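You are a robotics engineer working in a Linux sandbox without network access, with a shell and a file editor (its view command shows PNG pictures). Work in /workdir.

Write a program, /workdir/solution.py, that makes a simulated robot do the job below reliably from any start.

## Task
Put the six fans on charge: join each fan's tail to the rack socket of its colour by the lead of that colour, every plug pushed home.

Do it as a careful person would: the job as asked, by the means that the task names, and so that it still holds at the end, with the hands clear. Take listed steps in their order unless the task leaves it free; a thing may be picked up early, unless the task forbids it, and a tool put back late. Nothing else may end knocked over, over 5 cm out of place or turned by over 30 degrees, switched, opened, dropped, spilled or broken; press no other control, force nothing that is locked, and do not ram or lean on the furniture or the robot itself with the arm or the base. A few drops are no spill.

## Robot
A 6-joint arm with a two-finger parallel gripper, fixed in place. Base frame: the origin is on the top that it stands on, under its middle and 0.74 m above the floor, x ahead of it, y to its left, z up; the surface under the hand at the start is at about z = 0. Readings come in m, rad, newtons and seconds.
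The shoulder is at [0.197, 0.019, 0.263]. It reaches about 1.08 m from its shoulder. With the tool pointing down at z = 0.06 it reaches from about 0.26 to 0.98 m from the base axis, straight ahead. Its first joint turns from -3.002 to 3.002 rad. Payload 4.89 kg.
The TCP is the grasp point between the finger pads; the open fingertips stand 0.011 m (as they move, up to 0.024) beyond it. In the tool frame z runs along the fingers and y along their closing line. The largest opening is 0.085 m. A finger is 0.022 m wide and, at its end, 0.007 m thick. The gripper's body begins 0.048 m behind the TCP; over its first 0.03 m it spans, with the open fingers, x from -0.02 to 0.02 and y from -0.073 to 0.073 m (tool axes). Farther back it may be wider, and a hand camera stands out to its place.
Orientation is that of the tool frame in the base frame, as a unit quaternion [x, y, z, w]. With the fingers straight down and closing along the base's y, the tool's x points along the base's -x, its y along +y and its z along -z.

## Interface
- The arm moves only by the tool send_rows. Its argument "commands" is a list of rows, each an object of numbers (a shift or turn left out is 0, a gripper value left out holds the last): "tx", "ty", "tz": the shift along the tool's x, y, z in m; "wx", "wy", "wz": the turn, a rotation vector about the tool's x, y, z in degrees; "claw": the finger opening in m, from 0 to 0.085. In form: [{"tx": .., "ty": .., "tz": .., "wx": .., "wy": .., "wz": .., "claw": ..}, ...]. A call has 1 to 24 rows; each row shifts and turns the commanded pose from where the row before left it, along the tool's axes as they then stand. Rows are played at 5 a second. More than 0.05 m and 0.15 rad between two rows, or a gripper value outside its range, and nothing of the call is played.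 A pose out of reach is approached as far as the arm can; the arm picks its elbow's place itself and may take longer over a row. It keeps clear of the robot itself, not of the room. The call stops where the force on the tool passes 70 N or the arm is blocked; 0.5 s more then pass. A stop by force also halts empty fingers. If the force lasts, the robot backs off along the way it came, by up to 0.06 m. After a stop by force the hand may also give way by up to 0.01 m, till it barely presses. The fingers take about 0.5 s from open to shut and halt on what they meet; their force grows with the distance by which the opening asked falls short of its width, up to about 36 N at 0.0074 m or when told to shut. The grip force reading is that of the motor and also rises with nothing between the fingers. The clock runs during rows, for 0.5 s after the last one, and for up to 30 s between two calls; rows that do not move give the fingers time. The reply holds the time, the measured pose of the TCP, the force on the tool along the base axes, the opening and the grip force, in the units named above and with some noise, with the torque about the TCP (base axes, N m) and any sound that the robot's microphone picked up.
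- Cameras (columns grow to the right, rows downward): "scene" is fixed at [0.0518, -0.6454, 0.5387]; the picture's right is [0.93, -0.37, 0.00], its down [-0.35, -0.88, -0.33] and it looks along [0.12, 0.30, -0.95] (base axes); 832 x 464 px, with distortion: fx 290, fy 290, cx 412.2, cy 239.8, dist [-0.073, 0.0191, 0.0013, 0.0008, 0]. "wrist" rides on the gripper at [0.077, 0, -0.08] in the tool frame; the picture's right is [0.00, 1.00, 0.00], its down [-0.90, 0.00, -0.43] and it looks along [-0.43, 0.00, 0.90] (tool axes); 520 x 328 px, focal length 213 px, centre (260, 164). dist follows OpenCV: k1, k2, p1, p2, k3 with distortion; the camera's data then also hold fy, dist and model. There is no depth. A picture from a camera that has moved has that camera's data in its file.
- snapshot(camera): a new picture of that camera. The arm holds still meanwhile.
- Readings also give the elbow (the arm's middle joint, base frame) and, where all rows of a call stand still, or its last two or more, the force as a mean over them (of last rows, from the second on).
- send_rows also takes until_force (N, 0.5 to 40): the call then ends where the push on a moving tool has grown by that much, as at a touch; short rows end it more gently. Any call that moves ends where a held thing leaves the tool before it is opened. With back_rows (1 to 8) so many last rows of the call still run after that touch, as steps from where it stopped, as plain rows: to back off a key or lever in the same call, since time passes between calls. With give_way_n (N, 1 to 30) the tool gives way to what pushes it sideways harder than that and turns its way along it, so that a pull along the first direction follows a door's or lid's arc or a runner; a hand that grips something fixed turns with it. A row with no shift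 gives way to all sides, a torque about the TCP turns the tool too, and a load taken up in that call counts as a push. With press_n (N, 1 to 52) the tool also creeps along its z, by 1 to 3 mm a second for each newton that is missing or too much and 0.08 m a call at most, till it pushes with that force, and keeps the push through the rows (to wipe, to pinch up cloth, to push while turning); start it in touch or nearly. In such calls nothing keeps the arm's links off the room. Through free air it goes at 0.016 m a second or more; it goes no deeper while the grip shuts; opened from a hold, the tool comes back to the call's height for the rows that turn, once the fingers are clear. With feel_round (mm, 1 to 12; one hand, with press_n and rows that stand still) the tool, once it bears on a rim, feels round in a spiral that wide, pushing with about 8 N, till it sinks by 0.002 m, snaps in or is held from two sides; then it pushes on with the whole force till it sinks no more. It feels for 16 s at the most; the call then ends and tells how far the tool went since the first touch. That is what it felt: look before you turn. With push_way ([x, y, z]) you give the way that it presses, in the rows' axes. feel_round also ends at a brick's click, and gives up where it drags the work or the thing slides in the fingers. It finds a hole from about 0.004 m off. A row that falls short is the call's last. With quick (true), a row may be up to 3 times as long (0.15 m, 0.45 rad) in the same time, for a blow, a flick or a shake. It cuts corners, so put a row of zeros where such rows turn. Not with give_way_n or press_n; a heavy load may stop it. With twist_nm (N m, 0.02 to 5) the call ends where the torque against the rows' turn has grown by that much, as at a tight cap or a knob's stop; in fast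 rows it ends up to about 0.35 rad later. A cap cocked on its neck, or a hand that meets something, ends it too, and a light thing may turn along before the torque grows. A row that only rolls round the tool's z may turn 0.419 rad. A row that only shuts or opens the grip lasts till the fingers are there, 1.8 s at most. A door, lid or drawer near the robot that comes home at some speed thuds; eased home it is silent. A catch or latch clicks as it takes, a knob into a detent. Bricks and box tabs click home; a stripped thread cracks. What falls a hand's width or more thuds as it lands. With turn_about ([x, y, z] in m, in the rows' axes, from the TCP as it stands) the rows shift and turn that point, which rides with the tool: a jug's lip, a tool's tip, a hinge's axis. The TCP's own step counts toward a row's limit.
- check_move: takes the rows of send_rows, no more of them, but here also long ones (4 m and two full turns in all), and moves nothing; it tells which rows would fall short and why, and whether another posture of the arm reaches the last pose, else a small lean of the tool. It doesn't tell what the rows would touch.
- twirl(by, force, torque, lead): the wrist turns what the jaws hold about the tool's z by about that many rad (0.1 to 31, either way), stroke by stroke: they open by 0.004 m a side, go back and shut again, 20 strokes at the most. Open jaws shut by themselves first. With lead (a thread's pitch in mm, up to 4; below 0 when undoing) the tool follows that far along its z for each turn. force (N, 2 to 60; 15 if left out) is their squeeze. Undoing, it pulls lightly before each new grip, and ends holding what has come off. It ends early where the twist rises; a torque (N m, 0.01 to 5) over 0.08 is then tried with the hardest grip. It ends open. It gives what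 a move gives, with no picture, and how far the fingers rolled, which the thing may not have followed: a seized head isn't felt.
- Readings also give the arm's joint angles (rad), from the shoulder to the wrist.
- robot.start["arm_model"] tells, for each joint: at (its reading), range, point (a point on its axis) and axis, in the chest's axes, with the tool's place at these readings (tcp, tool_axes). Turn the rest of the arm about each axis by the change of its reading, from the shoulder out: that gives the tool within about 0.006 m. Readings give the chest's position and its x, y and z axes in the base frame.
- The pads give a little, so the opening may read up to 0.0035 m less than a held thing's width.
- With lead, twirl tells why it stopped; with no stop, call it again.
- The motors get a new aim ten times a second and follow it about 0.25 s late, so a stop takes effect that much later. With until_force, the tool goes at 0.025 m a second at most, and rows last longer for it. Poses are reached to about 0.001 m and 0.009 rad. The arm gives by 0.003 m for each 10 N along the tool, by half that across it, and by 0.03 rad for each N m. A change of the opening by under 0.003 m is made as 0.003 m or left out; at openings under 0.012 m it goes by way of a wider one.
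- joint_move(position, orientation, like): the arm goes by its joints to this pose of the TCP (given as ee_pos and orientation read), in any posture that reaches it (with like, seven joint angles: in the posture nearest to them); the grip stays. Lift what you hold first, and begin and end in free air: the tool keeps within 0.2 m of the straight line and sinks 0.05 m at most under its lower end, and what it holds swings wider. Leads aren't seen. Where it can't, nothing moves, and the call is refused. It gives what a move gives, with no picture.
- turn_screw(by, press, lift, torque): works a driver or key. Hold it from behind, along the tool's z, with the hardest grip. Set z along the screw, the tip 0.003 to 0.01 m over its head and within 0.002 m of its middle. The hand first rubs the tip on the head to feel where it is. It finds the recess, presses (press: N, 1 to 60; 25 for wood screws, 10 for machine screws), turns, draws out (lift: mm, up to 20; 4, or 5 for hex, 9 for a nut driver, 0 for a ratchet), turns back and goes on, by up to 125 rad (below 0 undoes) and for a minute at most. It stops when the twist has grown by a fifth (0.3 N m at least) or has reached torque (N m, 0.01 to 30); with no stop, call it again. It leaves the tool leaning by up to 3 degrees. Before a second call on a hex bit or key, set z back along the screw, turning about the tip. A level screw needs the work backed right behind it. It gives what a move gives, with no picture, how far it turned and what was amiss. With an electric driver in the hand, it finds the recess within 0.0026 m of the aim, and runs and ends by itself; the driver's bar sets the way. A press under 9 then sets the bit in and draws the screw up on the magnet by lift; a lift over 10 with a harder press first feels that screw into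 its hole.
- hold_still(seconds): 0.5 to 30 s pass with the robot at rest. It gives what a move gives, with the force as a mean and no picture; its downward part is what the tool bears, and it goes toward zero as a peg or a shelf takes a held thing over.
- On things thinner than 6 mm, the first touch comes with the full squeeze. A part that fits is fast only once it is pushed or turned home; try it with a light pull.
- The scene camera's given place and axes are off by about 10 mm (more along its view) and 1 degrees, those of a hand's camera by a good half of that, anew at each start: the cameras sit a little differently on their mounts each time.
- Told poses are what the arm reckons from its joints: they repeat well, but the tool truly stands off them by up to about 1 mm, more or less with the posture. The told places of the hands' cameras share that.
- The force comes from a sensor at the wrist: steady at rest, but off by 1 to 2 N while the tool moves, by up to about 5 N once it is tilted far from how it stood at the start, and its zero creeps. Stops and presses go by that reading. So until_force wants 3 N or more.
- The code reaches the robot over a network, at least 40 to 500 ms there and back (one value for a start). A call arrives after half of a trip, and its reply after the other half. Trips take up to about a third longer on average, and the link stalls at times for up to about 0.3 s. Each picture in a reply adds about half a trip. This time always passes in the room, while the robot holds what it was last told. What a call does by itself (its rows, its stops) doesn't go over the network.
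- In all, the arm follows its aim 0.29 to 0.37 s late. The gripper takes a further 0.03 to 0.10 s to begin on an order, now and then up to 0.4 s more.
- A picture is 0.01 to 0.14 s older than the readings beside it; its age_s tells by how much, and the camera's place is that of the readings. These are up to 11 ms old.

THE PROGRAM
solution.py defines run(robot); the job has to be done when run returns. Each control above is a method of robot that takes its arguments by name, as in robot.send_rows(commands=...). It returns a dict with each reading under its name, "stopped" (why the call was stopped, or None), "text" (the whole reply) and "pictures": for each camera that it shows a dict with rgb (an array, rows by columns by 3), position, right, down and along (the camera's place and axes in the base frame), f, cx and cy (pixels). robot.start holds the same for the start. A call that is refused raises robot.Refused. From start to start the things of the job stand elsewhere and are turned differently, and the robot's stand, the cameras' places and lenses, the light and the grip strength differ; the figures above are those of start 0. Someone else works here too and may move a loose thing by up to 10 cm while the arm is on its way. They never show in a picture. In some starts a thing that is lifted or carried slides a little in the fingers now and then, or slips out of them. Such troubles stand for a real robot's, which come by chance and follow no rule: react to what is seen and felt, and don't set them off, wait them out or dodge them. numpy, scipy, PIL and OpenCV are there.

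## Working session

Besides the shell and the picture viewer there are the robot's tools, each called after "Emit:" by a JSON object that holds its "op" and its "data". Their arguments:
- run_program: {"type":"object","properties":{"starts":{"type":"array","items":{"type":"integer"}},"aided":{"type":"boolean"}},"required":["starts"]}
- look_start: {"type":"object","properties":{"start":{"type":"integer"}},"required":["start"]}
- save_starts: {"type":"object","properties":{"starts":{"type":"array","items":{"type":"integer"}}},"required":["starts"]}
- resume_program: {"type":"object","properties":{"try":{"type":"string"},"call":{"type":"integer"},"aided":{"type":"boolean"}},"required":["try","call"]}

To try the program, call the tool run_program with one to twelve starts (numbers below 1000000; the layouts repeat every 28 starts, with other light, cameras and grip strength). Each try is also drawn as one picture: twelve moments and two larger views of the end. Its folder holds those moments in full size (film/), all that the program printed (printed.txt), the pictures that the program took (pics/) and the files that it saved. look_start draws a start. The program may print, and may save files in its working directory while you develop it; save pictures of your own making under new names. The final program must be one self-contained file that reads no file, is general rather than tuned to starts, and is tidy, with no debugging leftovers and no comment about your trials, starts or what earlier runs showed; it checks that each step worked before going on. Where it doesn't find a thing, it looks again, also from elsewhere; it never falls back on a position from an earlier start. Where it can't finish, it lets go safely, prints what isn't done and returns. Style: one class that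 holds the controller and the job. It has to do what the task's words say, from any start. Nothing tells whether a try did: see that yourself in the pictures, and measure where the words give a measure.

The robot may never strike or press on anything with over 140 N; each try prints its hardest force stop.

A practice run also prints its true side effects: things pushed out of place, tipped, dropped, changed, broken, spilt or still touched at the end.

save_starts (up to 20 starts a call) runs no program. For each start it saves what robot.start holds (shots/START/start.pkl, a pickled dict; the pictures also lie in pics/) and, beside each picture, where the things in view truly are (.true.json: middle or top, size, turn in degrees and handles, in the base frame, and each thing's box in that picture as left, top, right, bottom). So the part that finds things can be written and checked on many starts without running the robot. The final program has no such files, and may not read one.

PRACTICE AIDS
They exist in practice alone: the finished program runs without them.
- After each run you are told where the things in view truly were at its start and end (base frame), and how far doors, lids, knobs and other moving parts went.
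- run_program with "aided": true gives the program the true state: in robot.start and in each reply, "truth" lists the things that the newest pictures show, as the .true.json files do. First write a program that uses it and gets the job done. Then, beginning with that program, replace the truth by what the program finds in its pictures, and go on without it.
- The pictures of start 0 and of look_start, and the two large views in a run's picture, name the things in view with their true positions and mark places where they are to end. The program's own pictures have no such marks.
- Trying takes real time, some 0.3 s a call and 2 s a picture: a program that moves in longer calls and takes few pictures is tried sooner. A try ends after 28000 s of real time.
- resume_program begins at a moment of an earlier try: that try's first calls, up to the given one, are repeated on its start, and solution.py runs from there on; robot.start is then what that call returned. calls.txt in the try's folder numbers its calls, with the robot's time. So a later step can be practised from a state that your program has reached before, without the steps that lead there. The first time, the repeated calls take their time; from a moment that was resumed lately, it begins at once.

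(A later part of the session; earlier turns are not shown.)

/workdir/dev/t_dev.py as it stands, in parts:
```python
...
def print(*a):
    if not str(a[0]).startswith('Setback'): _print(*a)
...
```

Emit:
{"op": "run_program", "data": {"starts": [2000,2001,2005,2011,2016,2023,2025,2030,2036,2043], "aided": false}}

```text
start 2000: the program ran to its end; ended at 595 s after 377 calls; force stops 0; side effects: none; picture: runs/030_start2000/film.png
truly, at the start (base frame, m): white lead middle [0.353, -0.158, 0.002]; small white plug middle [0.402, -0.096, 0.004], turned -57.0 degrees; large white plug middle [0.431, -0.141, 0.005], turned -57.0 degrees; pink lead middle [0.291, -0.021, 0.002]; small pink plug middle [0.342, 0.04, 0.004], turned -59.0 degrees; large pink plug middle [0.369, -0.005, 0.005], turned -58.0 degrees; green lead middle [0.546, -0.289, 0.002]; small green plug middle [0.601, -0.232, 0.004], turned -63.0 degrees; large green plug middle [0.624, -0.28, 0.005], turned -63.0 degrees; blue lead middle [0.476, -0.227, 0.002]; small blue plug middle [0.51, -0.156, 0.004], turned -45.0 degrees; large blue plug middle [0.547, -0.194, 0.005], turned -45.0 degrees; yellow lead middle [0.705, -0.439, 0.002]; small yellow plug middle [0.738, -0.366, 0.004], turned -43.0 degrees; large yellow plug middle [0.776, -0.403, 0.005], turned -43.0 degrees; purple lead middle [0.576, -0.406, 0.002]
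truly, at the end (base frame, m): white lead middle [0.351, -0.035, 0.026]; small white plug middle [0.385, 0.031, 0.06], turned -45.0 degrees; large white plug middle [0.422, -0.007, 0.026], turned -44.0 degrees; pink lead middle [0.428, -0.114, 0.028]; small pink plug middle [0.463, -0.047, 0.06], turned -45.0 degrees; large pink plug middle [0.5, -0.085, 0.026], turned -45.0 degrees; green lead middle [0.506, -0.191, 0.026]; small green plug middle [0.541, -0.125, 0.06], turned -45.0 degrees; large green plug middle [0.578, -0.163, 0.027], turned -45.0 degrees; blue lead middle [0.584, -0.269, 0.028]; small blue plug middle [0.619, -0.203, 0.06], turned -45.0 degrees; large blue plug middle [0.656, -0.241, 0.026], turned -45.0 degrees; yellow lead middle [0.662, -0.347, 0.028]; small yellow plug middle [0.696, -0.28, 0.06], turned -45.0 degrees; large yellow plug middle [0.733, -0.319, 0.027], turned -45.0 degrees; purple lead middle [0.739, -0.425, 0.028]
All six fans are on charge.

start 2001: the program ran to its end; ended at 582 s after 375 calls; force stops 0; side effects: none; picture: runs/030_start2001/film.png
truly, at the start (base frame, m): white lead middle [0.7, -0.11, 0.003]; small white plug middle [0.719, -0.187, 0.004], turned 175.0 degrees; large white plug middle [0.667, -0.181, 0.005], turned 174.0 degrees; pink lead middle [0.82, -0.183, 0.002]; small pink plug middle [0.832, -0.261, 0.004], turned 170.0 degrees; large pink plug middle [0.78, -0.251, 0.005], turned 170.0 degrees; green lead middle [0.508, -0.155, 0.002]; small green plug middle [0.511, -0.234, 0.004], turned 163.0 degrees; large green plug middle [0.46, -0.218, 0.005], turned 163.0 degrees; blue lead middle [0.653, -0.188, 0.002]; small blue plug middle [0.682, -0.262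, 0.004], turned -178.0 degrees; large blue plug middle [0.629, -0.264, 0.005], turned -178.0 degrees; yellow lead middle [0.306, -0.091, 0.003]; small yellow plug middle [0.338, -0.164, 0.005], turned -176.0 degrees; large yellow plug middle [0.284, -0.167, 0.005], turned -175.0 degrees; purple lead middle [0.332, -0.147, 0.002]
truly, at the end (base frame, m): white lead middle [0.804, -0.219, 0.028]; small white plug middle [0.829, -0.29, 0.06], turned -178.0 degrees; large white plug middle [0.775, -0.291, 0.026], turned -178.0 degrees; pink lead middle [0.694, -0.223, 0.027]; small pink plug middle [0.718, -0.293, 0.06], turned -179.0 degrees; large pink plug middle [0.665, -0.294, 0.027], turned -178.0 degrees; green lead middle [0.584, -0.225, 0.029]; small green plug middle [0.608, -0.296, 0.06], turned -179.0 degrees; large green plug middle [0.555, -0.297, 0.026], turned -179.0 degrees; blue lead middle [0.474, -0.228, 0.027]; small blue plug middle [0.499, -0.299, 0.06], turned -178.0 degrees; large blue plug middle [0.445, -0.3, 0.027], turned -178.0 degrees; yellow lead middle [0.366, -0.233, 0.025]; small yellow plug middle [0.389, -0.301, 0.062], turned -179.0 degrees; large yellow plug middle [0.336, -0.302, 0.026], turned -178.0 degrees; purple lead middle [0.256, -0.231, 0.028]
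All six fans are on charge.

start 2005: the program ran to its end; ended at 642 s after 380 calls; force stops 0; side effects: none; picture: runs/030_start2005/film.png
truly, at the start (base frame, m): white lead middle [0.196, 0.381, 0.002]; small white plug middle [0.125, 0.415, 0.004], turned 45.0 degrees; large white plug middle [0.163, 0.452, 0.005], turned 45.0 degrees; pink lead middle [0.06, 0.291, 0.002]; small pink plug middle [0.001, 0.344, 0.004], turned 29.0 degrees; large pink plug middle [0.048, 0.369, 0.005], turned 29.0 degrees; green lead middle [0.321, 0.494, 0.003]; small green plug middle [0.264, 0.534, 0.005], turned 29.0 degrees; large green plug middle [0.3, 0.578, 0.005], turned 25.0 degrees; blue lead middle [0.258, 0.47, 0.002]; small blue plug middle [0.179, 0.488, 0.004], turned 57.0 degrees; large blue plug middle [0.211, 0.532, 0.005], turned 58.0 degrees; yellow lead middle [0.494, 0.675, 0.002]; small yellow plug middle [0.417, 0.697, 0.004], turned 55.0 degrees; large yellow plug middle [0.448, 0.74, 0.005], turned 55.0 degrees; purple lead middle [0.394, 0.613, 0.002]
truly, at the end (base frame, m): white lead middle [0.03, 0.355, 0.027]; small white plug middle [-0.035, 0.392, 0.06], turned 44.0 degrees; large white plug middle [0.004, 0.428, 0.026], turned 44.0 degrees; pink lead middle [0.111, 0.431, 0.029]; small pink plug middle [0.044, 0.467, 0.06], turned 44.0 degrees; large pink plug middle [0.083, 0.503, 0.026], turned 44.0 degrees; green lead middle [0.189, 0.507, 0.027]; small green plug middle [0.124, 0.543, 0.06], turned 43.0 degrees; large green plug middle [0.163, 0.579, 0.027], turned 44.0 degrees; blue lead middle [0.27, 0.582, 0.029]; small blue plug middle [0.204, 0.619, 0.06], turned 44.0 degrees; large blue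 plug middle [0.243, 0.655, 0.027], turned 44.0 degrees; yellow lead middle [0.349, 0.658, 0.028]; small yellow plug middle [0.284, 0.695, 0.06], turned 43.0 degrees; large yellow plug middle [0.323, 0.731, 0.027], turned 44.0 degrees; purple lead middle [0.429, 0.734, 0.028]
All six fans are on charge.

start 2011: the program ran to its end; ended at 639 s after 384 calls; force stops 0; side effects: none; picture: runs/030_start2011/film.png
truly, at the start (base frame, m): white lead middle [0.292, 0.422, 0.002]; small white plug middle [0.223, 0.384, 0.004], turned 100.0 degrees; large white plug middle [0.214, 0.436, 0.005], turned 100.0 degrees; pink lead middle [0.298, 0.323, 0.002]; small pink plug middle [0.235, 0.275, 0.004], turned 108.0 degrees; large pink plug middle [0.219, 0.325, 0.005], turned 108.0 degrees; green lead middle [0.267, 0.601, 0.002]; small green plug middle [0.19, 0.582, 0.004], turned 85.0 degrees; large green plug middle [0.195, 0.634, 0.005], turned 85.0 degrees; blue lead middle [0.26, 0.525, 0.002]; small blue plug middle [0.187, 0.494, 0.004], turned 94.0 degrees; large blue plug middle [0.184, 0.547, 0.005], turned 94.0 degrees; yellow lead middle [0.305, 0.815, 0.002]; small yellow plug middle [0.237, 0.774, 0.004], turned 102.0 degrees; large yellow plug middle [0.227, 0.826, 0.005], turned 102.0 degrees; purple lead middle [0.238, 0.727, 0.002]
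truly, at the end (base frame, m): white lead middle [0.181, 0.256, 0.026]; small white plug middle [0.109, 0.234, 0.06], turned 90.0 degrees; large white plug middle [0.11, 0.287, 0.026], turned 90.0 degrees; pink lead middle [0.182, 0.367, 0.029]; small pink plug middle [0.11, 0.344, 0.06], turned 90.0 degrees; large pink plug middle [0.111, 0.397, 0.026], turned 90.0 degrees; green lead middle [0.182, 0.476, 0.027]; small green plug middle [0.111, 0.454, 0.06], turned 90.0 degrees; large green plug middle [0.112, 0.507, 0.027], turned 90.0 degrees; blue lead middle [0.184, 0.587, 0.029]; small blue plug middle [0.111, 0.564, 0.06], turned 90.0 degrees; large blue plug middle [0.112, 0.617, 0.026], turned 90.0 degrees; yellow lead middle [0.184, 0.696, 0.028]; small yellow plug middle [0.112, 0.674, 0.06], turned 90.0 degrees; large yellow plug middle [0.113, 0.727, 0.027], turned 90.0 degrees; purple lead middle [0.185, 0.806, 0.029]
All six fans are on charge.

start 2016: the program ran to its end; ended at 526 s after 386 calls; force stops 0; side effects: none; picture: runs/030_start2016/film.png
truly, at the start (base frame, m): white lead middle [0.19, -0.413, 0.002]; small white plug middle [0.26, -0.376, 0.004], turned -81.0 degrees; large white plug middle [0.268, -0.428, 0.005], turned -81.0 degrees; pink lead middle [0.153, -0.26, 0.002]; small pink plug middle [0.228, -0.234, 0.004], turned -90.0 degrees; large pink plug middle [0.227, -0.287, 0.005], turned -90.0 degrees; green lead middle [0.174, -0.566, 0.002]; small green plug middle [0.253, -0.561, 0.004], turned -105.0 degrees; large green plug middle [0.239, -0.612, 0.005], turned -105.0 degrees; blue lead middle [0.185, -0.498, 0.002]; small blue plug middle [0.257, -0.467, 0.004], turned -86.0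 degrees; large blue plug middle [0.261, -0.52, 0.005], turned -86.0 degrees; yellow lead middle [0.158, -0.871, 0.002]; small yellow plug middle [0.231, -0.841, 0.004], turned -86.0 degrees; large yellow plug middle [0.234, -0.894, 0.005], turned -86.0 degrees; purple lead middle [0.122, -0.734, 0.002]
truly, at the end (base frame, m): white lead middle [0.233, -0.251, 0.027]; small white plug middle [0.304, -0.229, 0.06], turned -90.0 degrees; large white plug middle [0.303, -0.282, 0.027], turned -90.0 degrees; pink lead middle [0.233, -0.362, 0.028]; small pink plug middle [0.305, -0.339, 0.06], turned -90.0 degrees; large pink plug middle [0.304, -0.392, 0.026], turned -90.0 degrees; green lead middle [0.233, -0.472, 0.028]; small green plug middle [0.305, -0.449, 0.06], turned -90.0 degrees; large green plug middle [0.304, -0.502, 0.027], turned -89.0 degrees; blue lead middle [0.233, -0.582, 0.028]; small blue plug middle [0.305, -0.559, 0.06], turned -90.0 degrees; large blue plug middle [0.304, -0.612, 0.026], turned -89.0 degrees; yellow lead middle [0.233, -0.692, 0.028]; small yellow plug middle [0.305, -0.669, 0.06], turned -90.0 degrees; large yellow plug middle [0.304, -0.722, 0.027], turned -90.0 degrees; purple lead middle [0.233, -0.802, 0.029]
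All six fans are on charge.

start 2023: the program ran to its end; ended at 565 s after 418 calls; force stops 0; side effects: none; picture: runs/030_start2023/film.png
truly, at the start (base frame, m): white lead middle [0.223, 0.364, 0.002]; small white plug middle [0.149, 0.336, 0.004], turned 92.0 degrees; large white plug middle [0.148, 0.389, 0.005], turned 92.0 degrees; pink lead middle [0.31, 0.318, 0.002]; small pink plug middle [0.25, 0.266, 0.004], turned 112.0 degrees; large pink plug middle [0.231, 0.316, 0.005], turned 112.0 degrees; green lead middle [0.224, 0.603, 0.006]; small green plug middle [0.149, 0.576, 0.004], turned 81.0 degrees; large green plug middle [0.158, 0.628, 0.005], turned 81.0 degrees; blue lead middle [0.252, 0.469, 0.002]; small blue plug middle [0.173, 0.459, 0.004], turned 78.0 degrees; large blue plug middle [0.185, 0.511, 0.005], turned 78.0 degrees; yellow lead middle [0.24, 0.813, 0.002]; small yellow plug middle [0.161, 0.809, 0.004], turned 75.0 degrees; large yellow plug middle [0.176, 0.859, 0.005], turned 75.0 degrees; purple lead middle [0.291, 0.654, 0.003]
truly, at the end (base frame, m): white lead middle [0.167, 0.212, 0.027]; small white plug middle [0.095, 0.191, 0.06], turned 89.0 degrees; large white plug middle [0.097, 0.244, 0.027], turned 89.0 degrees; pink lead middle [0.17, 0.323, 0.029]; small pink plug middle [0.097, 0.301, 0.06], turned 89.0 degrees; large pink plug middle [0.099, 0.354, 0.026], turned 89.0 degrees; green lead middle [0.169, 0.445, 0.033]; small green plug middle [0.099, 0.411, 0.06], turned 89.0 degrees; large green plug middle [0.101, 0.464, 0.027], turned 89.0 degrees; blue lead middle [0.173, 0.542, 0.028]; small blue plug middle [0.101, 0.521, 0.06], turned 89.0 degrees; large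 blue plug middle [0.103, 0.574, 0.027], turned 89.0 degrees; yellow lead middle [0.175, 0.652, 0.028]; small yellow plug middle [0.103, 0.631, 0.06], turned 89.0 degrees; large yellow plug middle [0.105, 0.684, 0.027], turned 90.0 degrees; purple lead middle [0.178, 0.762, 0.03]
All six fans are on charge.

start 2025: the program ran to its end; ended at 509 s after 378 calls; force stops 0; side effects: none; picture: runs/030_start2025/film.png
truly, at the start (base frame, m): white lead middle [0.114, -0.4, 0.002]; small white plug middle [0.188, -0.371, 0.004], turned -88.0 degrees; large white plug middle [0.189, -0.424, 0.005], turned -88.0 degrees; pink lead middle [0.164, -0.224, 0.002]; small pink plug middle [0.242, -0.21, 0.004], turned -99.0 degrees; large pink plug middle [0.233, -0.262, 0.005], turned -99.0 degrees; green lead middle [0.15, -0.598, 0.002]; small green plug middle [0.229, -0.594, 0.004], turned -105.0 degrees; large green plug middle [0.215, -0.644, 0.005], turned -105.0 degrees; blue lead middle [0.128, -0.526, 0.002]; small blue plug middle [0.2, -0.492, 0.004], turned -84.0 degrees; large blue plug middle [0.205, -0.545, 0.005], turned -84.0 degrees; yellow lead middle [0.135, -0.802, 0.002]; small yellow plug middle [0.214, -0.809, 0.004], turned -114.0 degrees; large yellow plug middle [0.191, -0.858, 0.005], turned -114.0 degrees; purple lead middle [0.172, -0.735, 0.002]
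truly, at the end (base frame, m): white lead middle [0.228, -0.251, 0.027]; small white plug middle [0.299, -0.229, 0.06], turned -90.0 degrees; large white plug middle [0.298, -0.282, 0.026], turned -89.0 degrees; pink lead middle [0.227, -0.361, 0.029]; small pink plug middle [0.299, -0.339, 0.06], turned -90.0 degrees; large pink plug middle [0.298, -0.392, 0.026], turned -90.0 degrees; green lead middle [0.227, -0.471, 0.028]; small green plug middle [0.298, -0.449, 0.06], turned -90.0 degrees; large green plug middle [0.297, -0.502, 0.027], turned -90.0 degrees; blue lead middle [0.226, -0.581, 0.029]; small blue plug middle [0.298, -0.559, 0.06], turned -90.0 degrees; large blue plug middle [0.297, -0.612, 0.026], turned -90.0 degrees; yellow lead middle [0.226, -0.691, 0.029]; small yellow plug middle [0.298, -0.669, 0.06], turned -90.0 degrees; large yellow plug middle [0.296, -0.722, 0.027], turned -90.0 degrees; purple lead middle [0.224, -0.801, 0.03]
All six fans are on charge.

start 2030: the program ran to its end; ended at 651 s after 379 calls; force stops 0; side effects: none; picture: runs/030_start2030/film.png
truly, at the start (base frame, m): white lead middle [0.145, -0.365, 0.002]; small white plug middle [0.222, -0.345, 0.004], turned -95.0 degrees; large white plug middle [0.217, -0.398, 0.005], turned -95.0 degrees; pink lead middle [0.123, -0.286, 0.002]; small pink plug middle [0.197, -0.257, 0.004], turned -88.0 degrees; large pink plug middle [0.198, -0.31, 0.005], turned -87.0 degrees; green lead middle [0.144, -0.603, 0.002]; small green plug middle [0.211, -0.561, 0.004], turned -77.0 degrees; large green plug middle [0.222, -0.612, 0.005], turned -77.0 degrees; blue lead middle [0.139, -0.471, 0.002]; small blue plug middle [0.215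, -0.45, 0.004], turned -94.0 degrees; large blue plug middle [0.211, -0.503, 0.005], turned -94.0 degrees; yellow lead middle [0.172, -0.822, 0.002]; small yellow plug middle [0.251, -0.834, 0.004], turned -118.0 degrees; large yellow plug middle [0.225, -0.881, 0.005], turned -118.0 degrees; purple lead middle [0.179, -0.722, 0.002]
truly, at the end (base frame, m): white lead middle [0.216, -0.296, 0.029]; small white plug middle [0.287, -0.272, 0.06], turned -89.0 degrees; large white plug middle [0.288, -0.325, 0.026], turned -88.0 degrees; pink lead middle [0.219, -0.406, 0.028]; small pink plug middle [0.29, -0.382, 0.06], turned -89.0 degrees; large pink plug middle [0.29, -0.435, 0.027], turned -88.0 degrees; green lead middle [0.221, -0.516, 0.028]; small green plug middle [0.292, -0.492, 0.06], turned -89.0 degrees; large green plug middle [0.293, -0.545, 0.026], turned -89.0 degrees; blue lead middle [0.225, -0.626, 0.027]; small blue plug middle [0.295, -0.602, 0.06], turned -89.0 degrees; large blue plug middle [0.296, -0.655, 0.027], turned -89.0 degrees; yellow lead middle [0.227, -0.736, 0.028]; small yellow plug middle [0.298, -0.712, 0.06], turned -89.0 degrees; large yellow plug middle [0.298, -0.765, 0.027], turned -89.0 degrees; purple lead middle [0.229, -0.846, 0.029]
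All six fans are on charge.

start 2036: the program ran to its end; ended at 583 s after 379 calls; force stops 0; side effects: none; picture: runs/030_start2036/film.png
truly, at the start (base frame, m): white lead middle [0.157, 0.376, 0.002]; small white plug middle [0.097, 0.429, 0.004], turned 30.0 degrees; large white plug middle [0.144, 0.454, 0.005], turned 30.0 degrees; pink lead middle [0.069, 0.296, 0.002]; small pink plug middle [0.002, 0.339, 0.004], turned 38.0 degrees; large pink plug middle [0.044, 0.371, 0.005], turned 38.0 degrees; green lead middle [0.351, 0.575, 0.002]; small green plug middle [0.272, 0.569, 0.004], turned 75.0 degrees; large green plug middle [0.286, 0.62, 0.005], turned 75.0 degrees; blue lead middle [0.226, 0.461, 0.002]; small blue plug middle [0.157, 0.501, 0.004], turned 41.0 degrees; large blue plug middle [0.198, 0.535, 0.005], turned 41.0 degrees; yellow lead middle [0.459, 0.668, 0.002]; small yellow plug middle [0.419, 0.737, 0.004], turned 11.0 degrees; large yellow plug middle [0.471, 0.747, 0.005], turned 11.0 degrees; purple lead middle [0.419, 0.601, 0.002]
truly, at the end (base frame, m): white lead middle [0.037, 0.334, 0.027]; small white plug middle [-0.03, 0.368, 0.06], turned 46.0 degrees; large white plug middle [0.008, 0.406, 0.027], turned 46.0 degrees; pink lead middle [0.115, 0.413, 0.029]; small pink plug middle [0.047, 0.447, 0.06], turned 46.0 degrees; large pink plug middle [0.085, 0.484, 0.026], turned 46.0 degrees; green lead middle [0.191, 0.492, 0.027]; small green plug middle [0.124, 0.526, 0.06], turned 46.0 degrees; large green plug middle [0.162, 0.563, 0.027], turned 46.0 degrees; blue lead middle [0.268, 0.57, 0.028]; small blue plug middle [0.201, 0.605, 0.06], turned 46.0 degrees; large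 blue plug middle [0.239, 0.642, 0.026], turned 46.0 degrees; yellow lead middle [0.345, 0.649, 0.028]; small yellow plug middle [0.278, 0.683, 0.06], turned 46.0 degrees; large yellow plug middle [0.316, 0.721, 0.027], turned 46.0 degrees; purple lead middle [0.422, 0.728, 0.028]
All six fans are on charge.

start 2043: the program ran to its end; ended at 576 s after 381 calls; force stops 0; side effects: none; picture: runs/030_start2043/film.png
truly, at the start (base frame, m): white lead middle [0.239, 0.373, 0.002]; small white plug middle [0.16, 0.368, 0.004], turned 75.0 degrees; large white plug middle [0.174, 0.419, 0.005], turned 75.0 degrees; pink lead middle [0.316, 0.282, 0.002]; small pink plug middle [0.24, 0.261, 0.004], turned 87.0 degrees; large pink plug middle [0.244, 0.314, 0.005], turned 87.0 degrees; green lead middle [0.229, 0.594, 0.002]; small green plug middle [0.157, 0.563, 0.004], turned 94.0 degrees; large green plug middle [0.153, 0.616, 0.005], turned 94.0 degrees; blue lead middle [0.245, 0.516, 0.002]; small blue plug middle [0.178, 0.474, 0.004], turned 103.0 degrees; large blue plug middle [0.167, 0.526, 0.005], turned 103.0 degrees; yellow lead middle [0.234, 0.86, 0.002]; small yellow plug middle [0.16, 0.83, 0.004], turned 94.0 degrees; large yellow plug middle [0.158, 0.883, 0.005], turned 94.0 degrees; purple lead middle [0.29, 0.683, 0.002]
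truly, at the end (base frame, m): white lead middle [0.19, 0.243, 0.028]; small white plug middle [0.119, 0.219, 0.06], turned 91.0 degrees; large white plug middle [0.119, 0.272, 0.027], turned 91.0 degrees; pink lead middle [0.188, 0.354, 0.029]; small pink plug middle [0.116, 0.329, 0.06], turned 91.0 degrees; large pink plug middle [0.116, 0.382, 0.027], turned 91.0 degrees; green lead middle [0.185, 0.463, 0.028]; small green plug middle [0.114, 0.439, 0.06], turned 91.0 degrees; large green plug middle [0.113, 0.492, 0.027], turned 91.0 degrees; blue lead middle [0.183, 0.574, 0.03]; small blue plug middle [0.111, 0.549, 0.06], turned 91.0 degrees; large blue plug middle [0.11, 0.602, 0.027], turned 91.0 degrees; yellow lead middle [0.18, 0.684, 0.03]; small yellow plug middle [0.108, 0.659, 0.061], turned 91.0 degrees; large yellow plug middle [0.108, 0.712, 0.027], turned 92.0 degrees; purple lead middle [0.178, 0.794, 0.03]
All six fans are on charge.
```

```bash
cd /workdir && for d in runs/030_*; do echo $d $(grep -c snap $d/calls.txt) $(ls $d/pics | grep -c png) $(cat $d/printed.txt | tr '\n' '|'); done; head -30 runs/030_start2001/calls.txt; ls runs/030_start2001/pics | tail -12; ls runs/030_start2001
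```

```text
runs/030_start2000 74 76 All six fans are on charge.|
runs/030_start2001 73 75 All six fans are on charge.|
runs/030_start2005 73 75 All six fans are on charge.|
runs/030_start2011 73 75 All six fans are on charge.|
runs/030_start2016 73 75 All six fans are on charge.|
runs/030_start2023 73 75 All six fans are on charge.|
runs/030_start2025 73 75 All six fans are on charge.|
runs/030_start2030 73 75 All six fans are on charge.|
runs/030_start2036 73 75 All six fans are on charge.|
runs/030_start2043 73 75 All six fans are on charge.|
1 0.7 s check_move
2 4.3 s send_rows
3 4.5 s snapshot
4 4.8 s snapshot
5 5.5 s check_move
6 8.1 s send_rows
7 8.3 s snapshot
8 10.5 s send_rows
9 10.7 s snapshot
10 13.4 s send_rows
11 13.6 s snapshot
12 16.2 s send_rows
13 16.4 s snapshot
14 19.0 s send_rows
15 19.2 s snapshot
16 21.8 s send_rows
17 22.0 s snapshot
18 24.2 s send_rows
19 24.3 s snapshot
20 26.3 s send_rows
21 26.5 s snapshot
22 27.0 s check_move
23 27.2 s check_move
24 27.3 s check_move
25 27.5 s check_move
26 27.7 s check_move
27 27.9 s check_move
28 28.1 s check_move
29 30.7 s send_rows
30 30.9 s snapshot
400_wrist.json
400_wrist.png
405_wrist.json
405_wrist.png
407_wrist.json
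407_wrist.png
415_wrist.json
415_wrist.png
417_wrist.json
417_wrist.png
419_wrist.json
419_wrist.png
calls.txt
film
film.png
pics
printed.txt
solution.py
```

View /workdir/runs/030_start2001/film.png

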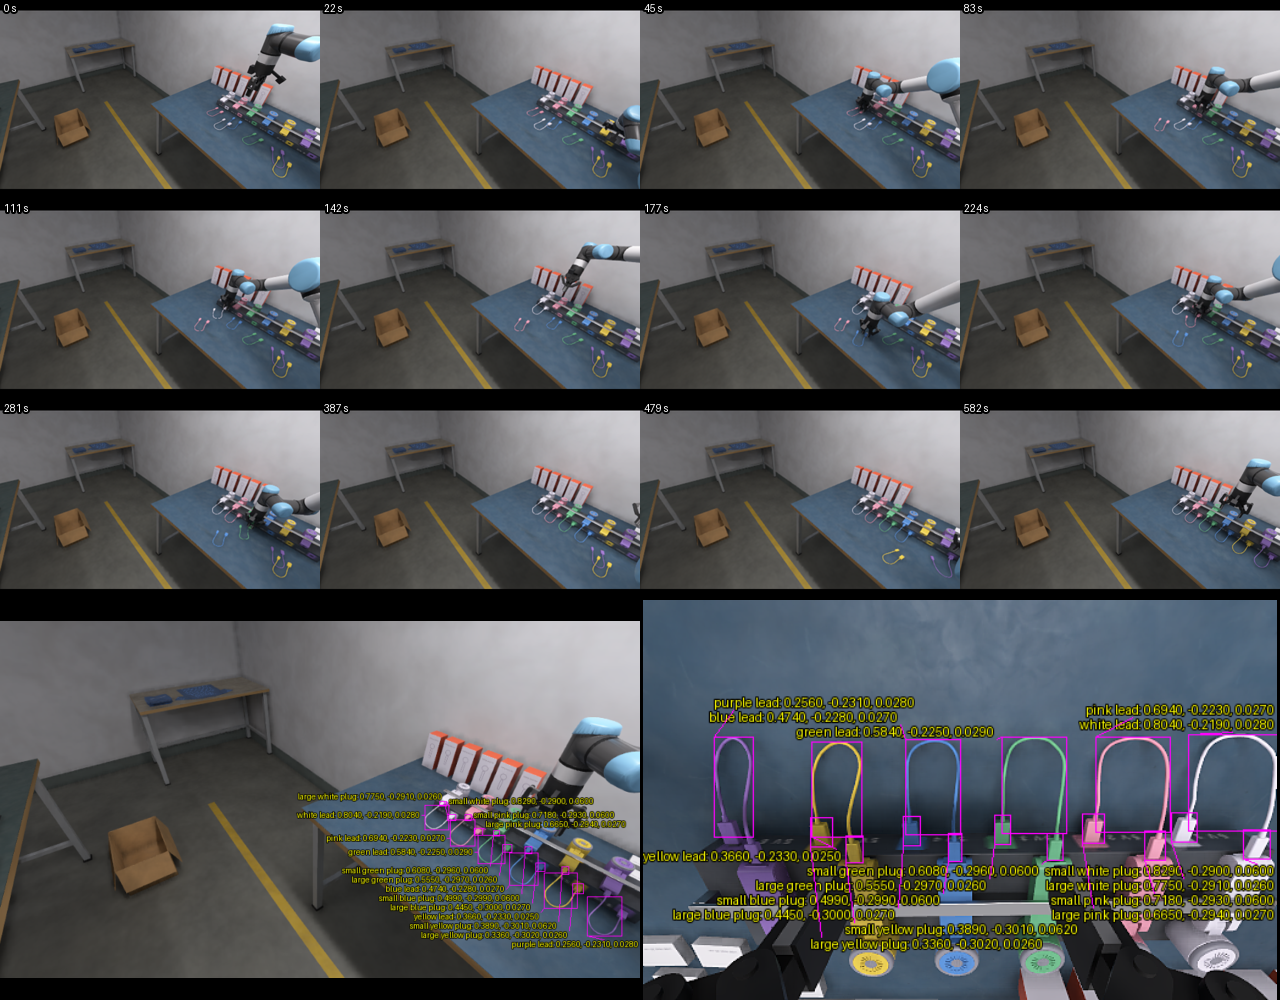

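```bash
cd /workdir && tail -45 runs/030_start2001/calls.txt | tr '\n' ';'; python3 - <<'E'
import cv2,numpy as np,glob
d='runs/030_start2001/pics/'
fs=sorted(glob.glob(d+'*_wrist.png'))[-6:]
ims=[cv2.resize(cv2.imread(f),None,fx=1.5,fy=1.5,interpolation=cv2.INTER_CUBIC) for f in fs]
cv2.imwrite('dev/a.png',np.vstack([np.hstack(ims[i:i+2]) for i in (0,2,4)]))
print(fs)
E
```

```text
331 508.8 s snapshot;332 509.9 s check_move;333 512.8 s send_rows;334 513.0 s snapshot;335 515.9 s send_rows;336 518.3 s send_rows;337 519.4 s send_rows;338 520.9 s send_rows;339 521.1 s snapshot;340 522.7 s send_rows;341 522.9 s check_move;342 526.1 s send_rows;343 526.4 s check_move;344 529.0 s send_rows;345 529.2 s check_move;346 533.1 s send_rows;347 534.6 s send_rows;348 534.8 s snapshot;349 536.5 s send_rows;350 541.2 s send_rows;351 543.6 s send_rows;352 545.1 s send_rows;353 546.5 s send_rows;354 548.0 s send_rows;355 548.2 s snapshot;356 550.4 s send_rows;357 552.7 s send_rows;358 553.8 s send_rows;359 555.3 s send_rows;360 555.5 s snapshot;361 558.0 s send_rows;362 558.1 s snapshot;363 560.4 s send_rows;364 564.4 s send_rows;365 567.1 s send_rows;366 568.6 s send_rows;367 569.9 s send_rows;368 573.0 s send_rows;369 573.2 s snapshot;370 575.7 s send_rows;371 575.9 s snapshot;372 578.5 s send_rows;373 578.7 s snapshot;374 579.4 s check_move;375 581.7 s send_rows;['runs/030_start2001/pics/400_wrist.png', 'runs/030_start2001/pics/405_wrist.png', 'runs/030_start2001/pics/407_wrist.png', 'runs/030_start2001/pics/415_wrist.png', 'runs/030_start2001/pics/417_wrist.png', 'runs/030_start2001/pics/419_wrist.png']
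```

View /workdir/dev/a.png

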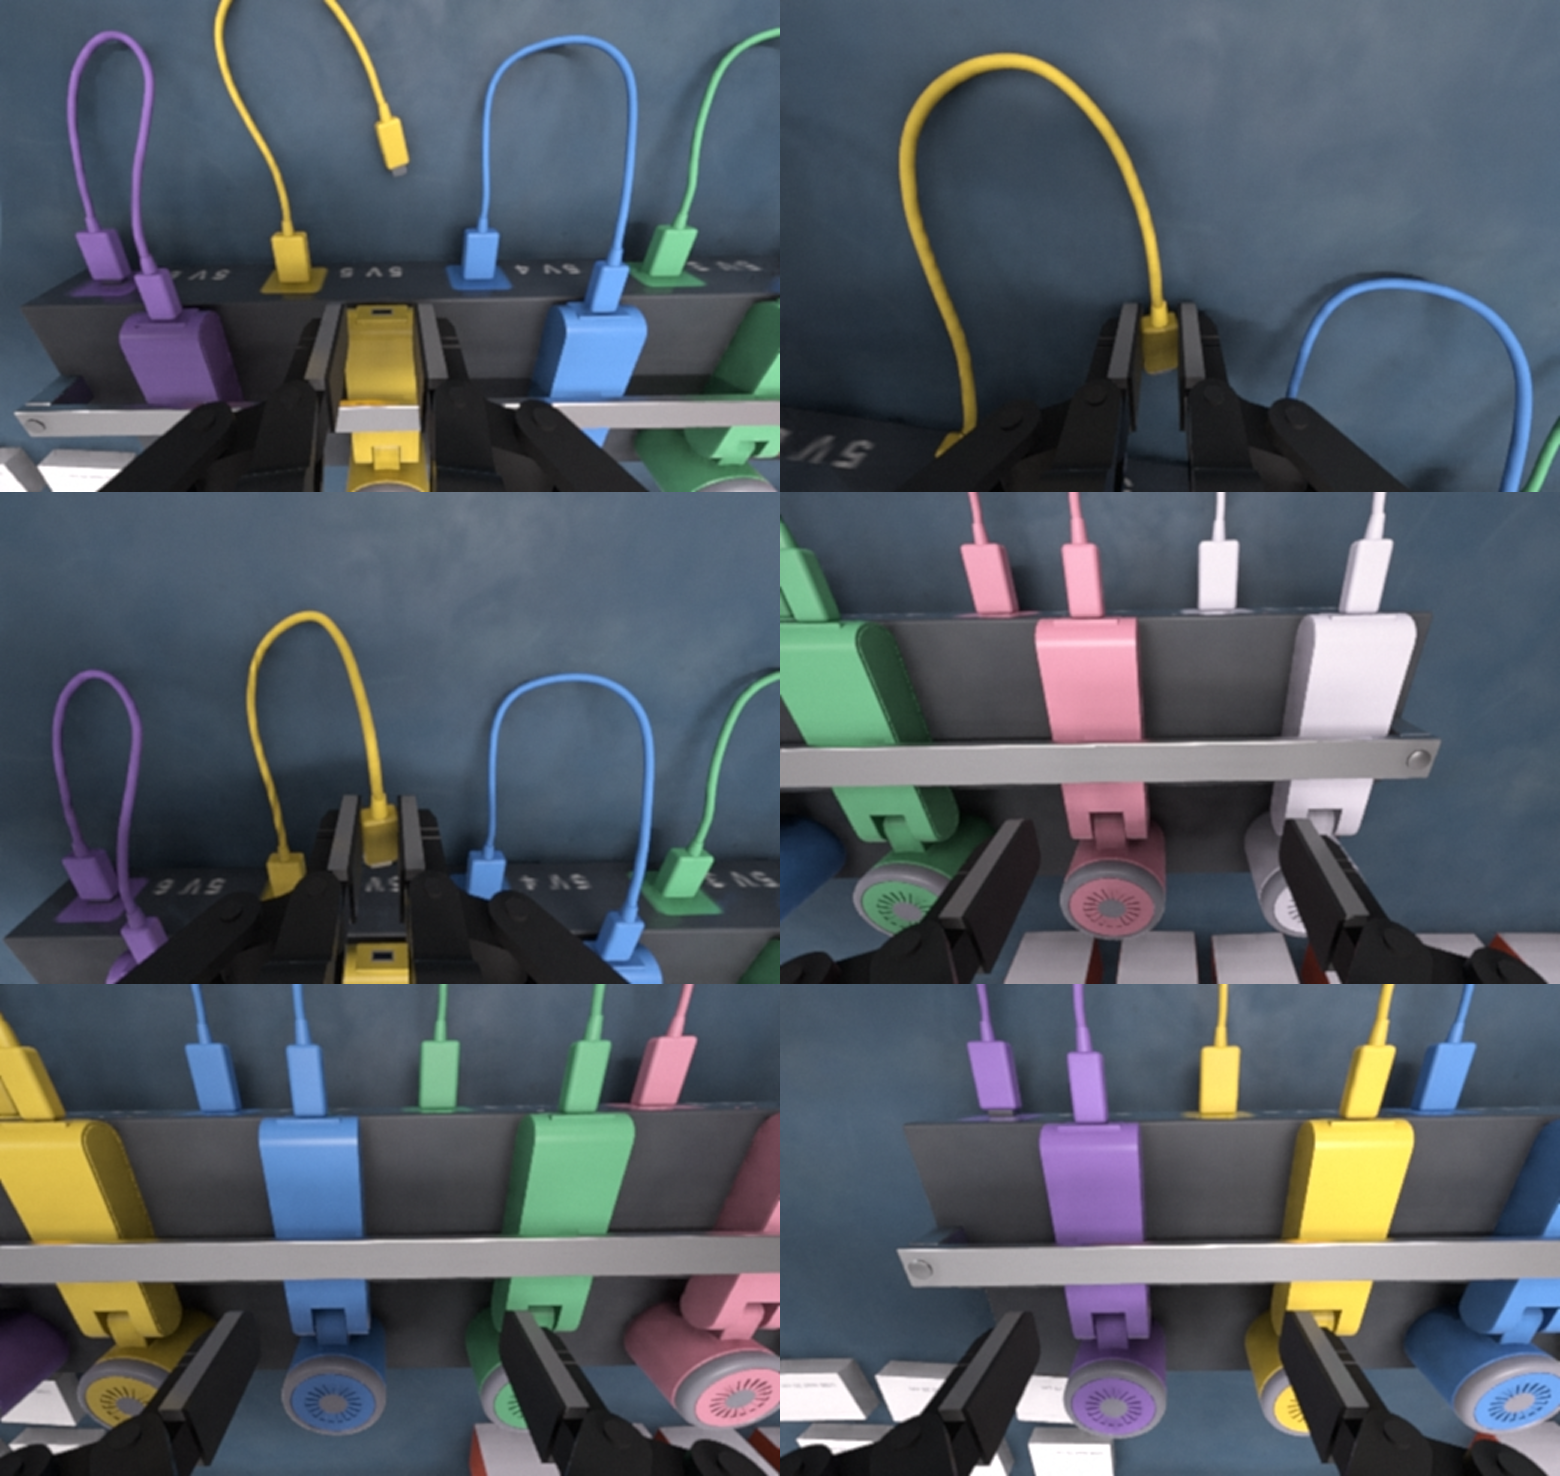

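```bash
cd /workdir && python3 - <<'E'
import cv2,numpy as np,glob
rows=[]
for d in sorted(glob.glob('runs/030_*')):
    f=sorted(glob.glob(d+'/pics/*_wrist.png'))[-1]
    im=cv2.imread(f)[25:110,110:420]
    im=cv2.resize(im,None,fx=2.6,fy=2.6,interpolation=cv2.INTER_CUBIC)
    cv2.putText(im,d[-4:],(3,14),0,0.5,(0,255,255),1); rows.append(im)
cv2.imwrite('dev/a.png',np.vstack([np.hstack(rows[i:i+2]) for i in range(0,10,2)]))
E
```

```text
(no output)
```

View /workdir/dev/a.png

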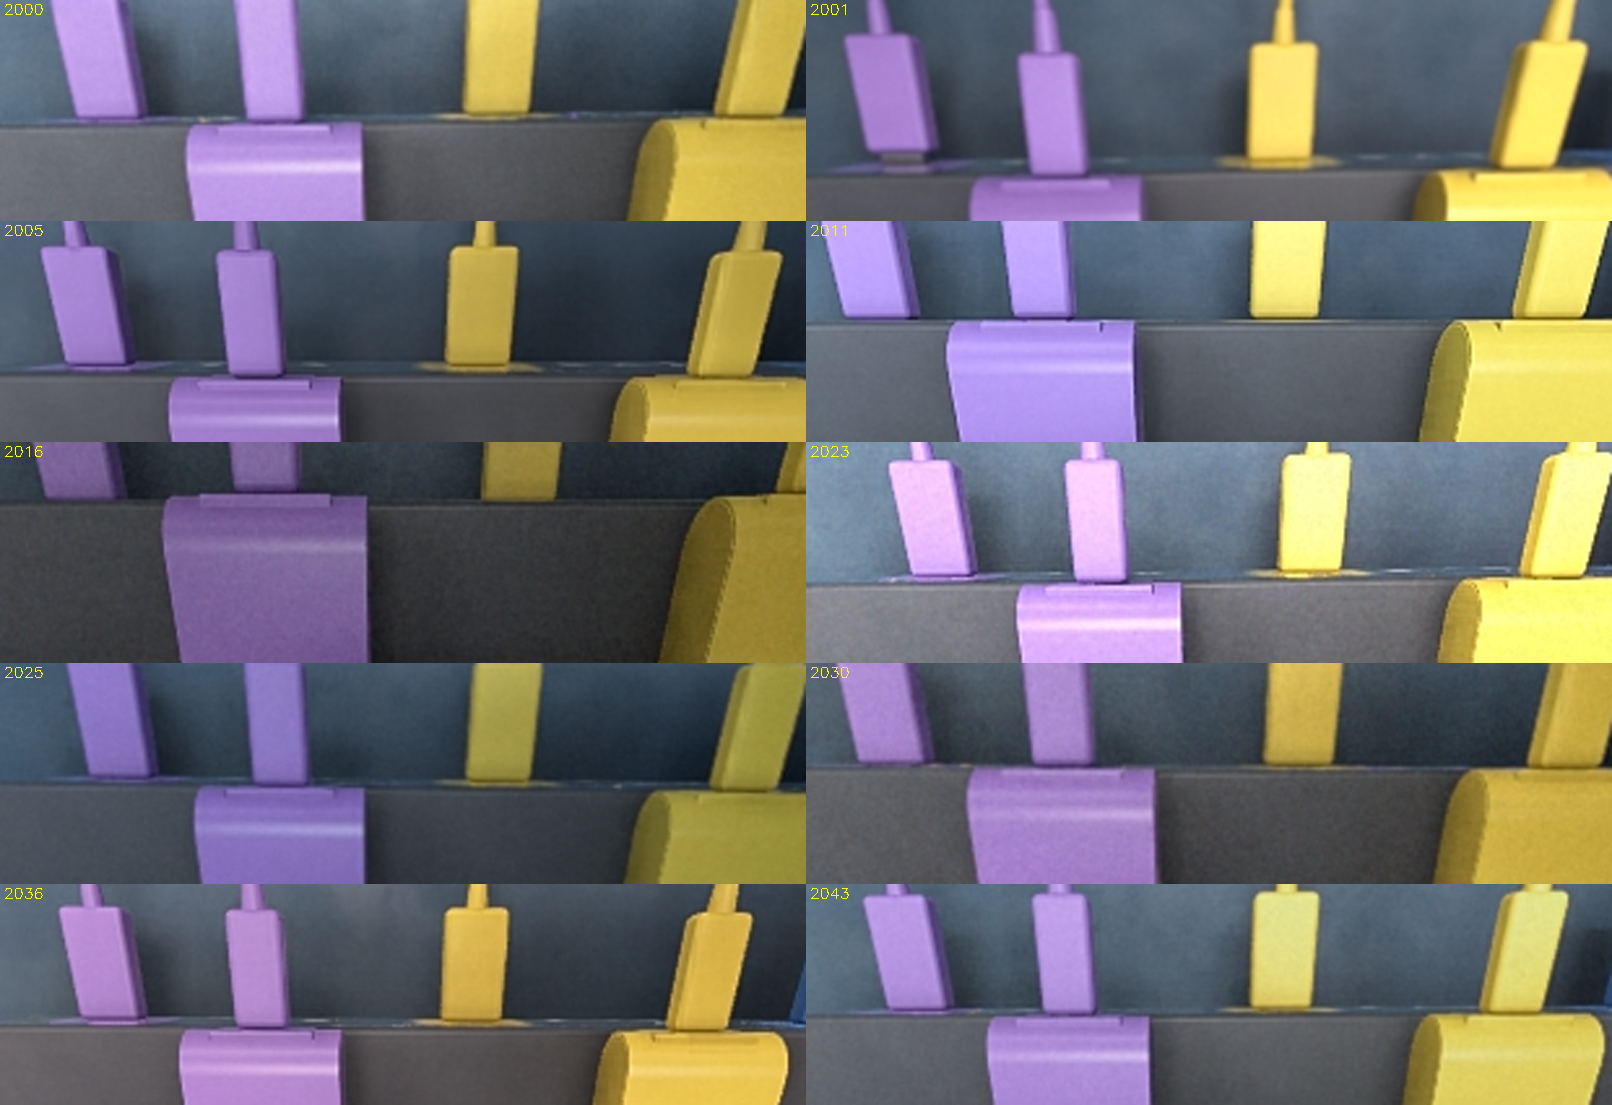

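```bash
cd /workdir && ls runs/030_start2001/pics | grep png | tail -30 | tr '\n' ' '; sed -n 255,331p runs/030_start2001/calls.txt | tr '\n' ';'; python3 - <<'E'
import cv2,numpy as np,glob
d='runs/030_start2001/pics/'
fs=sorted(glob.glob(d+'*_wrist.png'))[-24:-6]
ims=[]
for f in fs:
    im=cv2.imread(f); cv2.putText(im,f[-13:-10],(3,14),0,0.5,(0,255,255),1); ims.append(im)
cv2.imwrite('dev/a.png',np.vstack([np.hstack(ims[i:i+3]) for i in range(0,18,3)]))
E
```

```text
248_wrist.png 251_wrist.png 257_wrist.png 267_wrist.png 274_wrist.png 280_wrist.png 282_wrist.png 290_wrist.png 294_wrist.png 297_wrist.png 303_wrist.png 319_wrist.png 322_wrist.png 326_wrist.png 331_wrist.png 341_wrist.png 356_wrist.png 361_wrist.png 363_wrist.png 372_wrist.png 375_wrist.png 378_wrist.png 383_wrist.png 393_wrist.png 400_wrist.png 405_wrist.png 407_wrist.png 415_wrist.png 417_wrist.png 419_wrist.png 255 390.8 s snapshot;256 392.7 s check_move;257 395.8 s send_rows;258 396.0 s snapshot;259 397.4 s check_move;260 399.1 s send_rows;261 401.3 s send_rows;262 402.4 s send_rows;263 404.1 s send_rows;264 404.3 s snapshot;265 405.9 s send_rows;266 406.1 s check_move;267 408.8 s send_rows;268 409.0 s check_move;269 411.1 s send_rows;270 411.3 s check_move;271 415.2 s send_rows;272 415.4 s check_move;273 416.7 s send_rows;274 419.1 s send_rows;275 420.5 s send_rows;276 422.2 s send_rows;277 422.4 s check_move;278 425.1 s send_rows;279 425.3 s snapshot;280 425.6 s check_move;281 428.6 s send_rows;282 428.8 s snapshot;283 430.5 s check_move;284 433.4 s send_rows;285 433.6 s snapshot;286 436.5 s send_rows;287 438.9 s send_rows;288 440.0 s send_rows;289 441.5 s send_rows;290 441.7 s snapshot;291 443.3 s send_rows;292 443.5 s check_move;293 446.4 s send_rows;294 446.6 s check_move;295 449.1 s send_rows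;296 449.3 s check_move;297 453.4 s send_rows;298 454.8 s send_rows;299 455.0 s snapshot;300 456.7 s send_rows;301 459.2 s send_rows;302 461.9 s send_rows;303 463.4 s send_rows;304 464.8 s send_rows;305 466.3 s send_rows;306 467.8 s send_rows;307 472.2 s send_rows;308 474.2 s send_rows;309 475.6 s send_rows;310 477.1 s send_rows;311 478.6 s send_rows;312 480.1 s send_rows;313 480.3 s snapshot;314 482.8 s send_rows;315 485.2 s send_rows;316 486.3 s send_rows;317 488.0 s send_rows;318 488.2 s snapshot;319 491.0 s send_rows;320 491.2 s snapshot;321 493.2 s send_rows;322 497.6 s send_rows;323 500.2 s send_rows;324 501.6 s send_rows;325 502.9 s send_rows;326 503.1 s check_move;327 505.0 s send_rows;328 505.2 s snapshot;329 505.4 s check_move;330 508.6 s send_rows;331 508.8 s snapshot;
```

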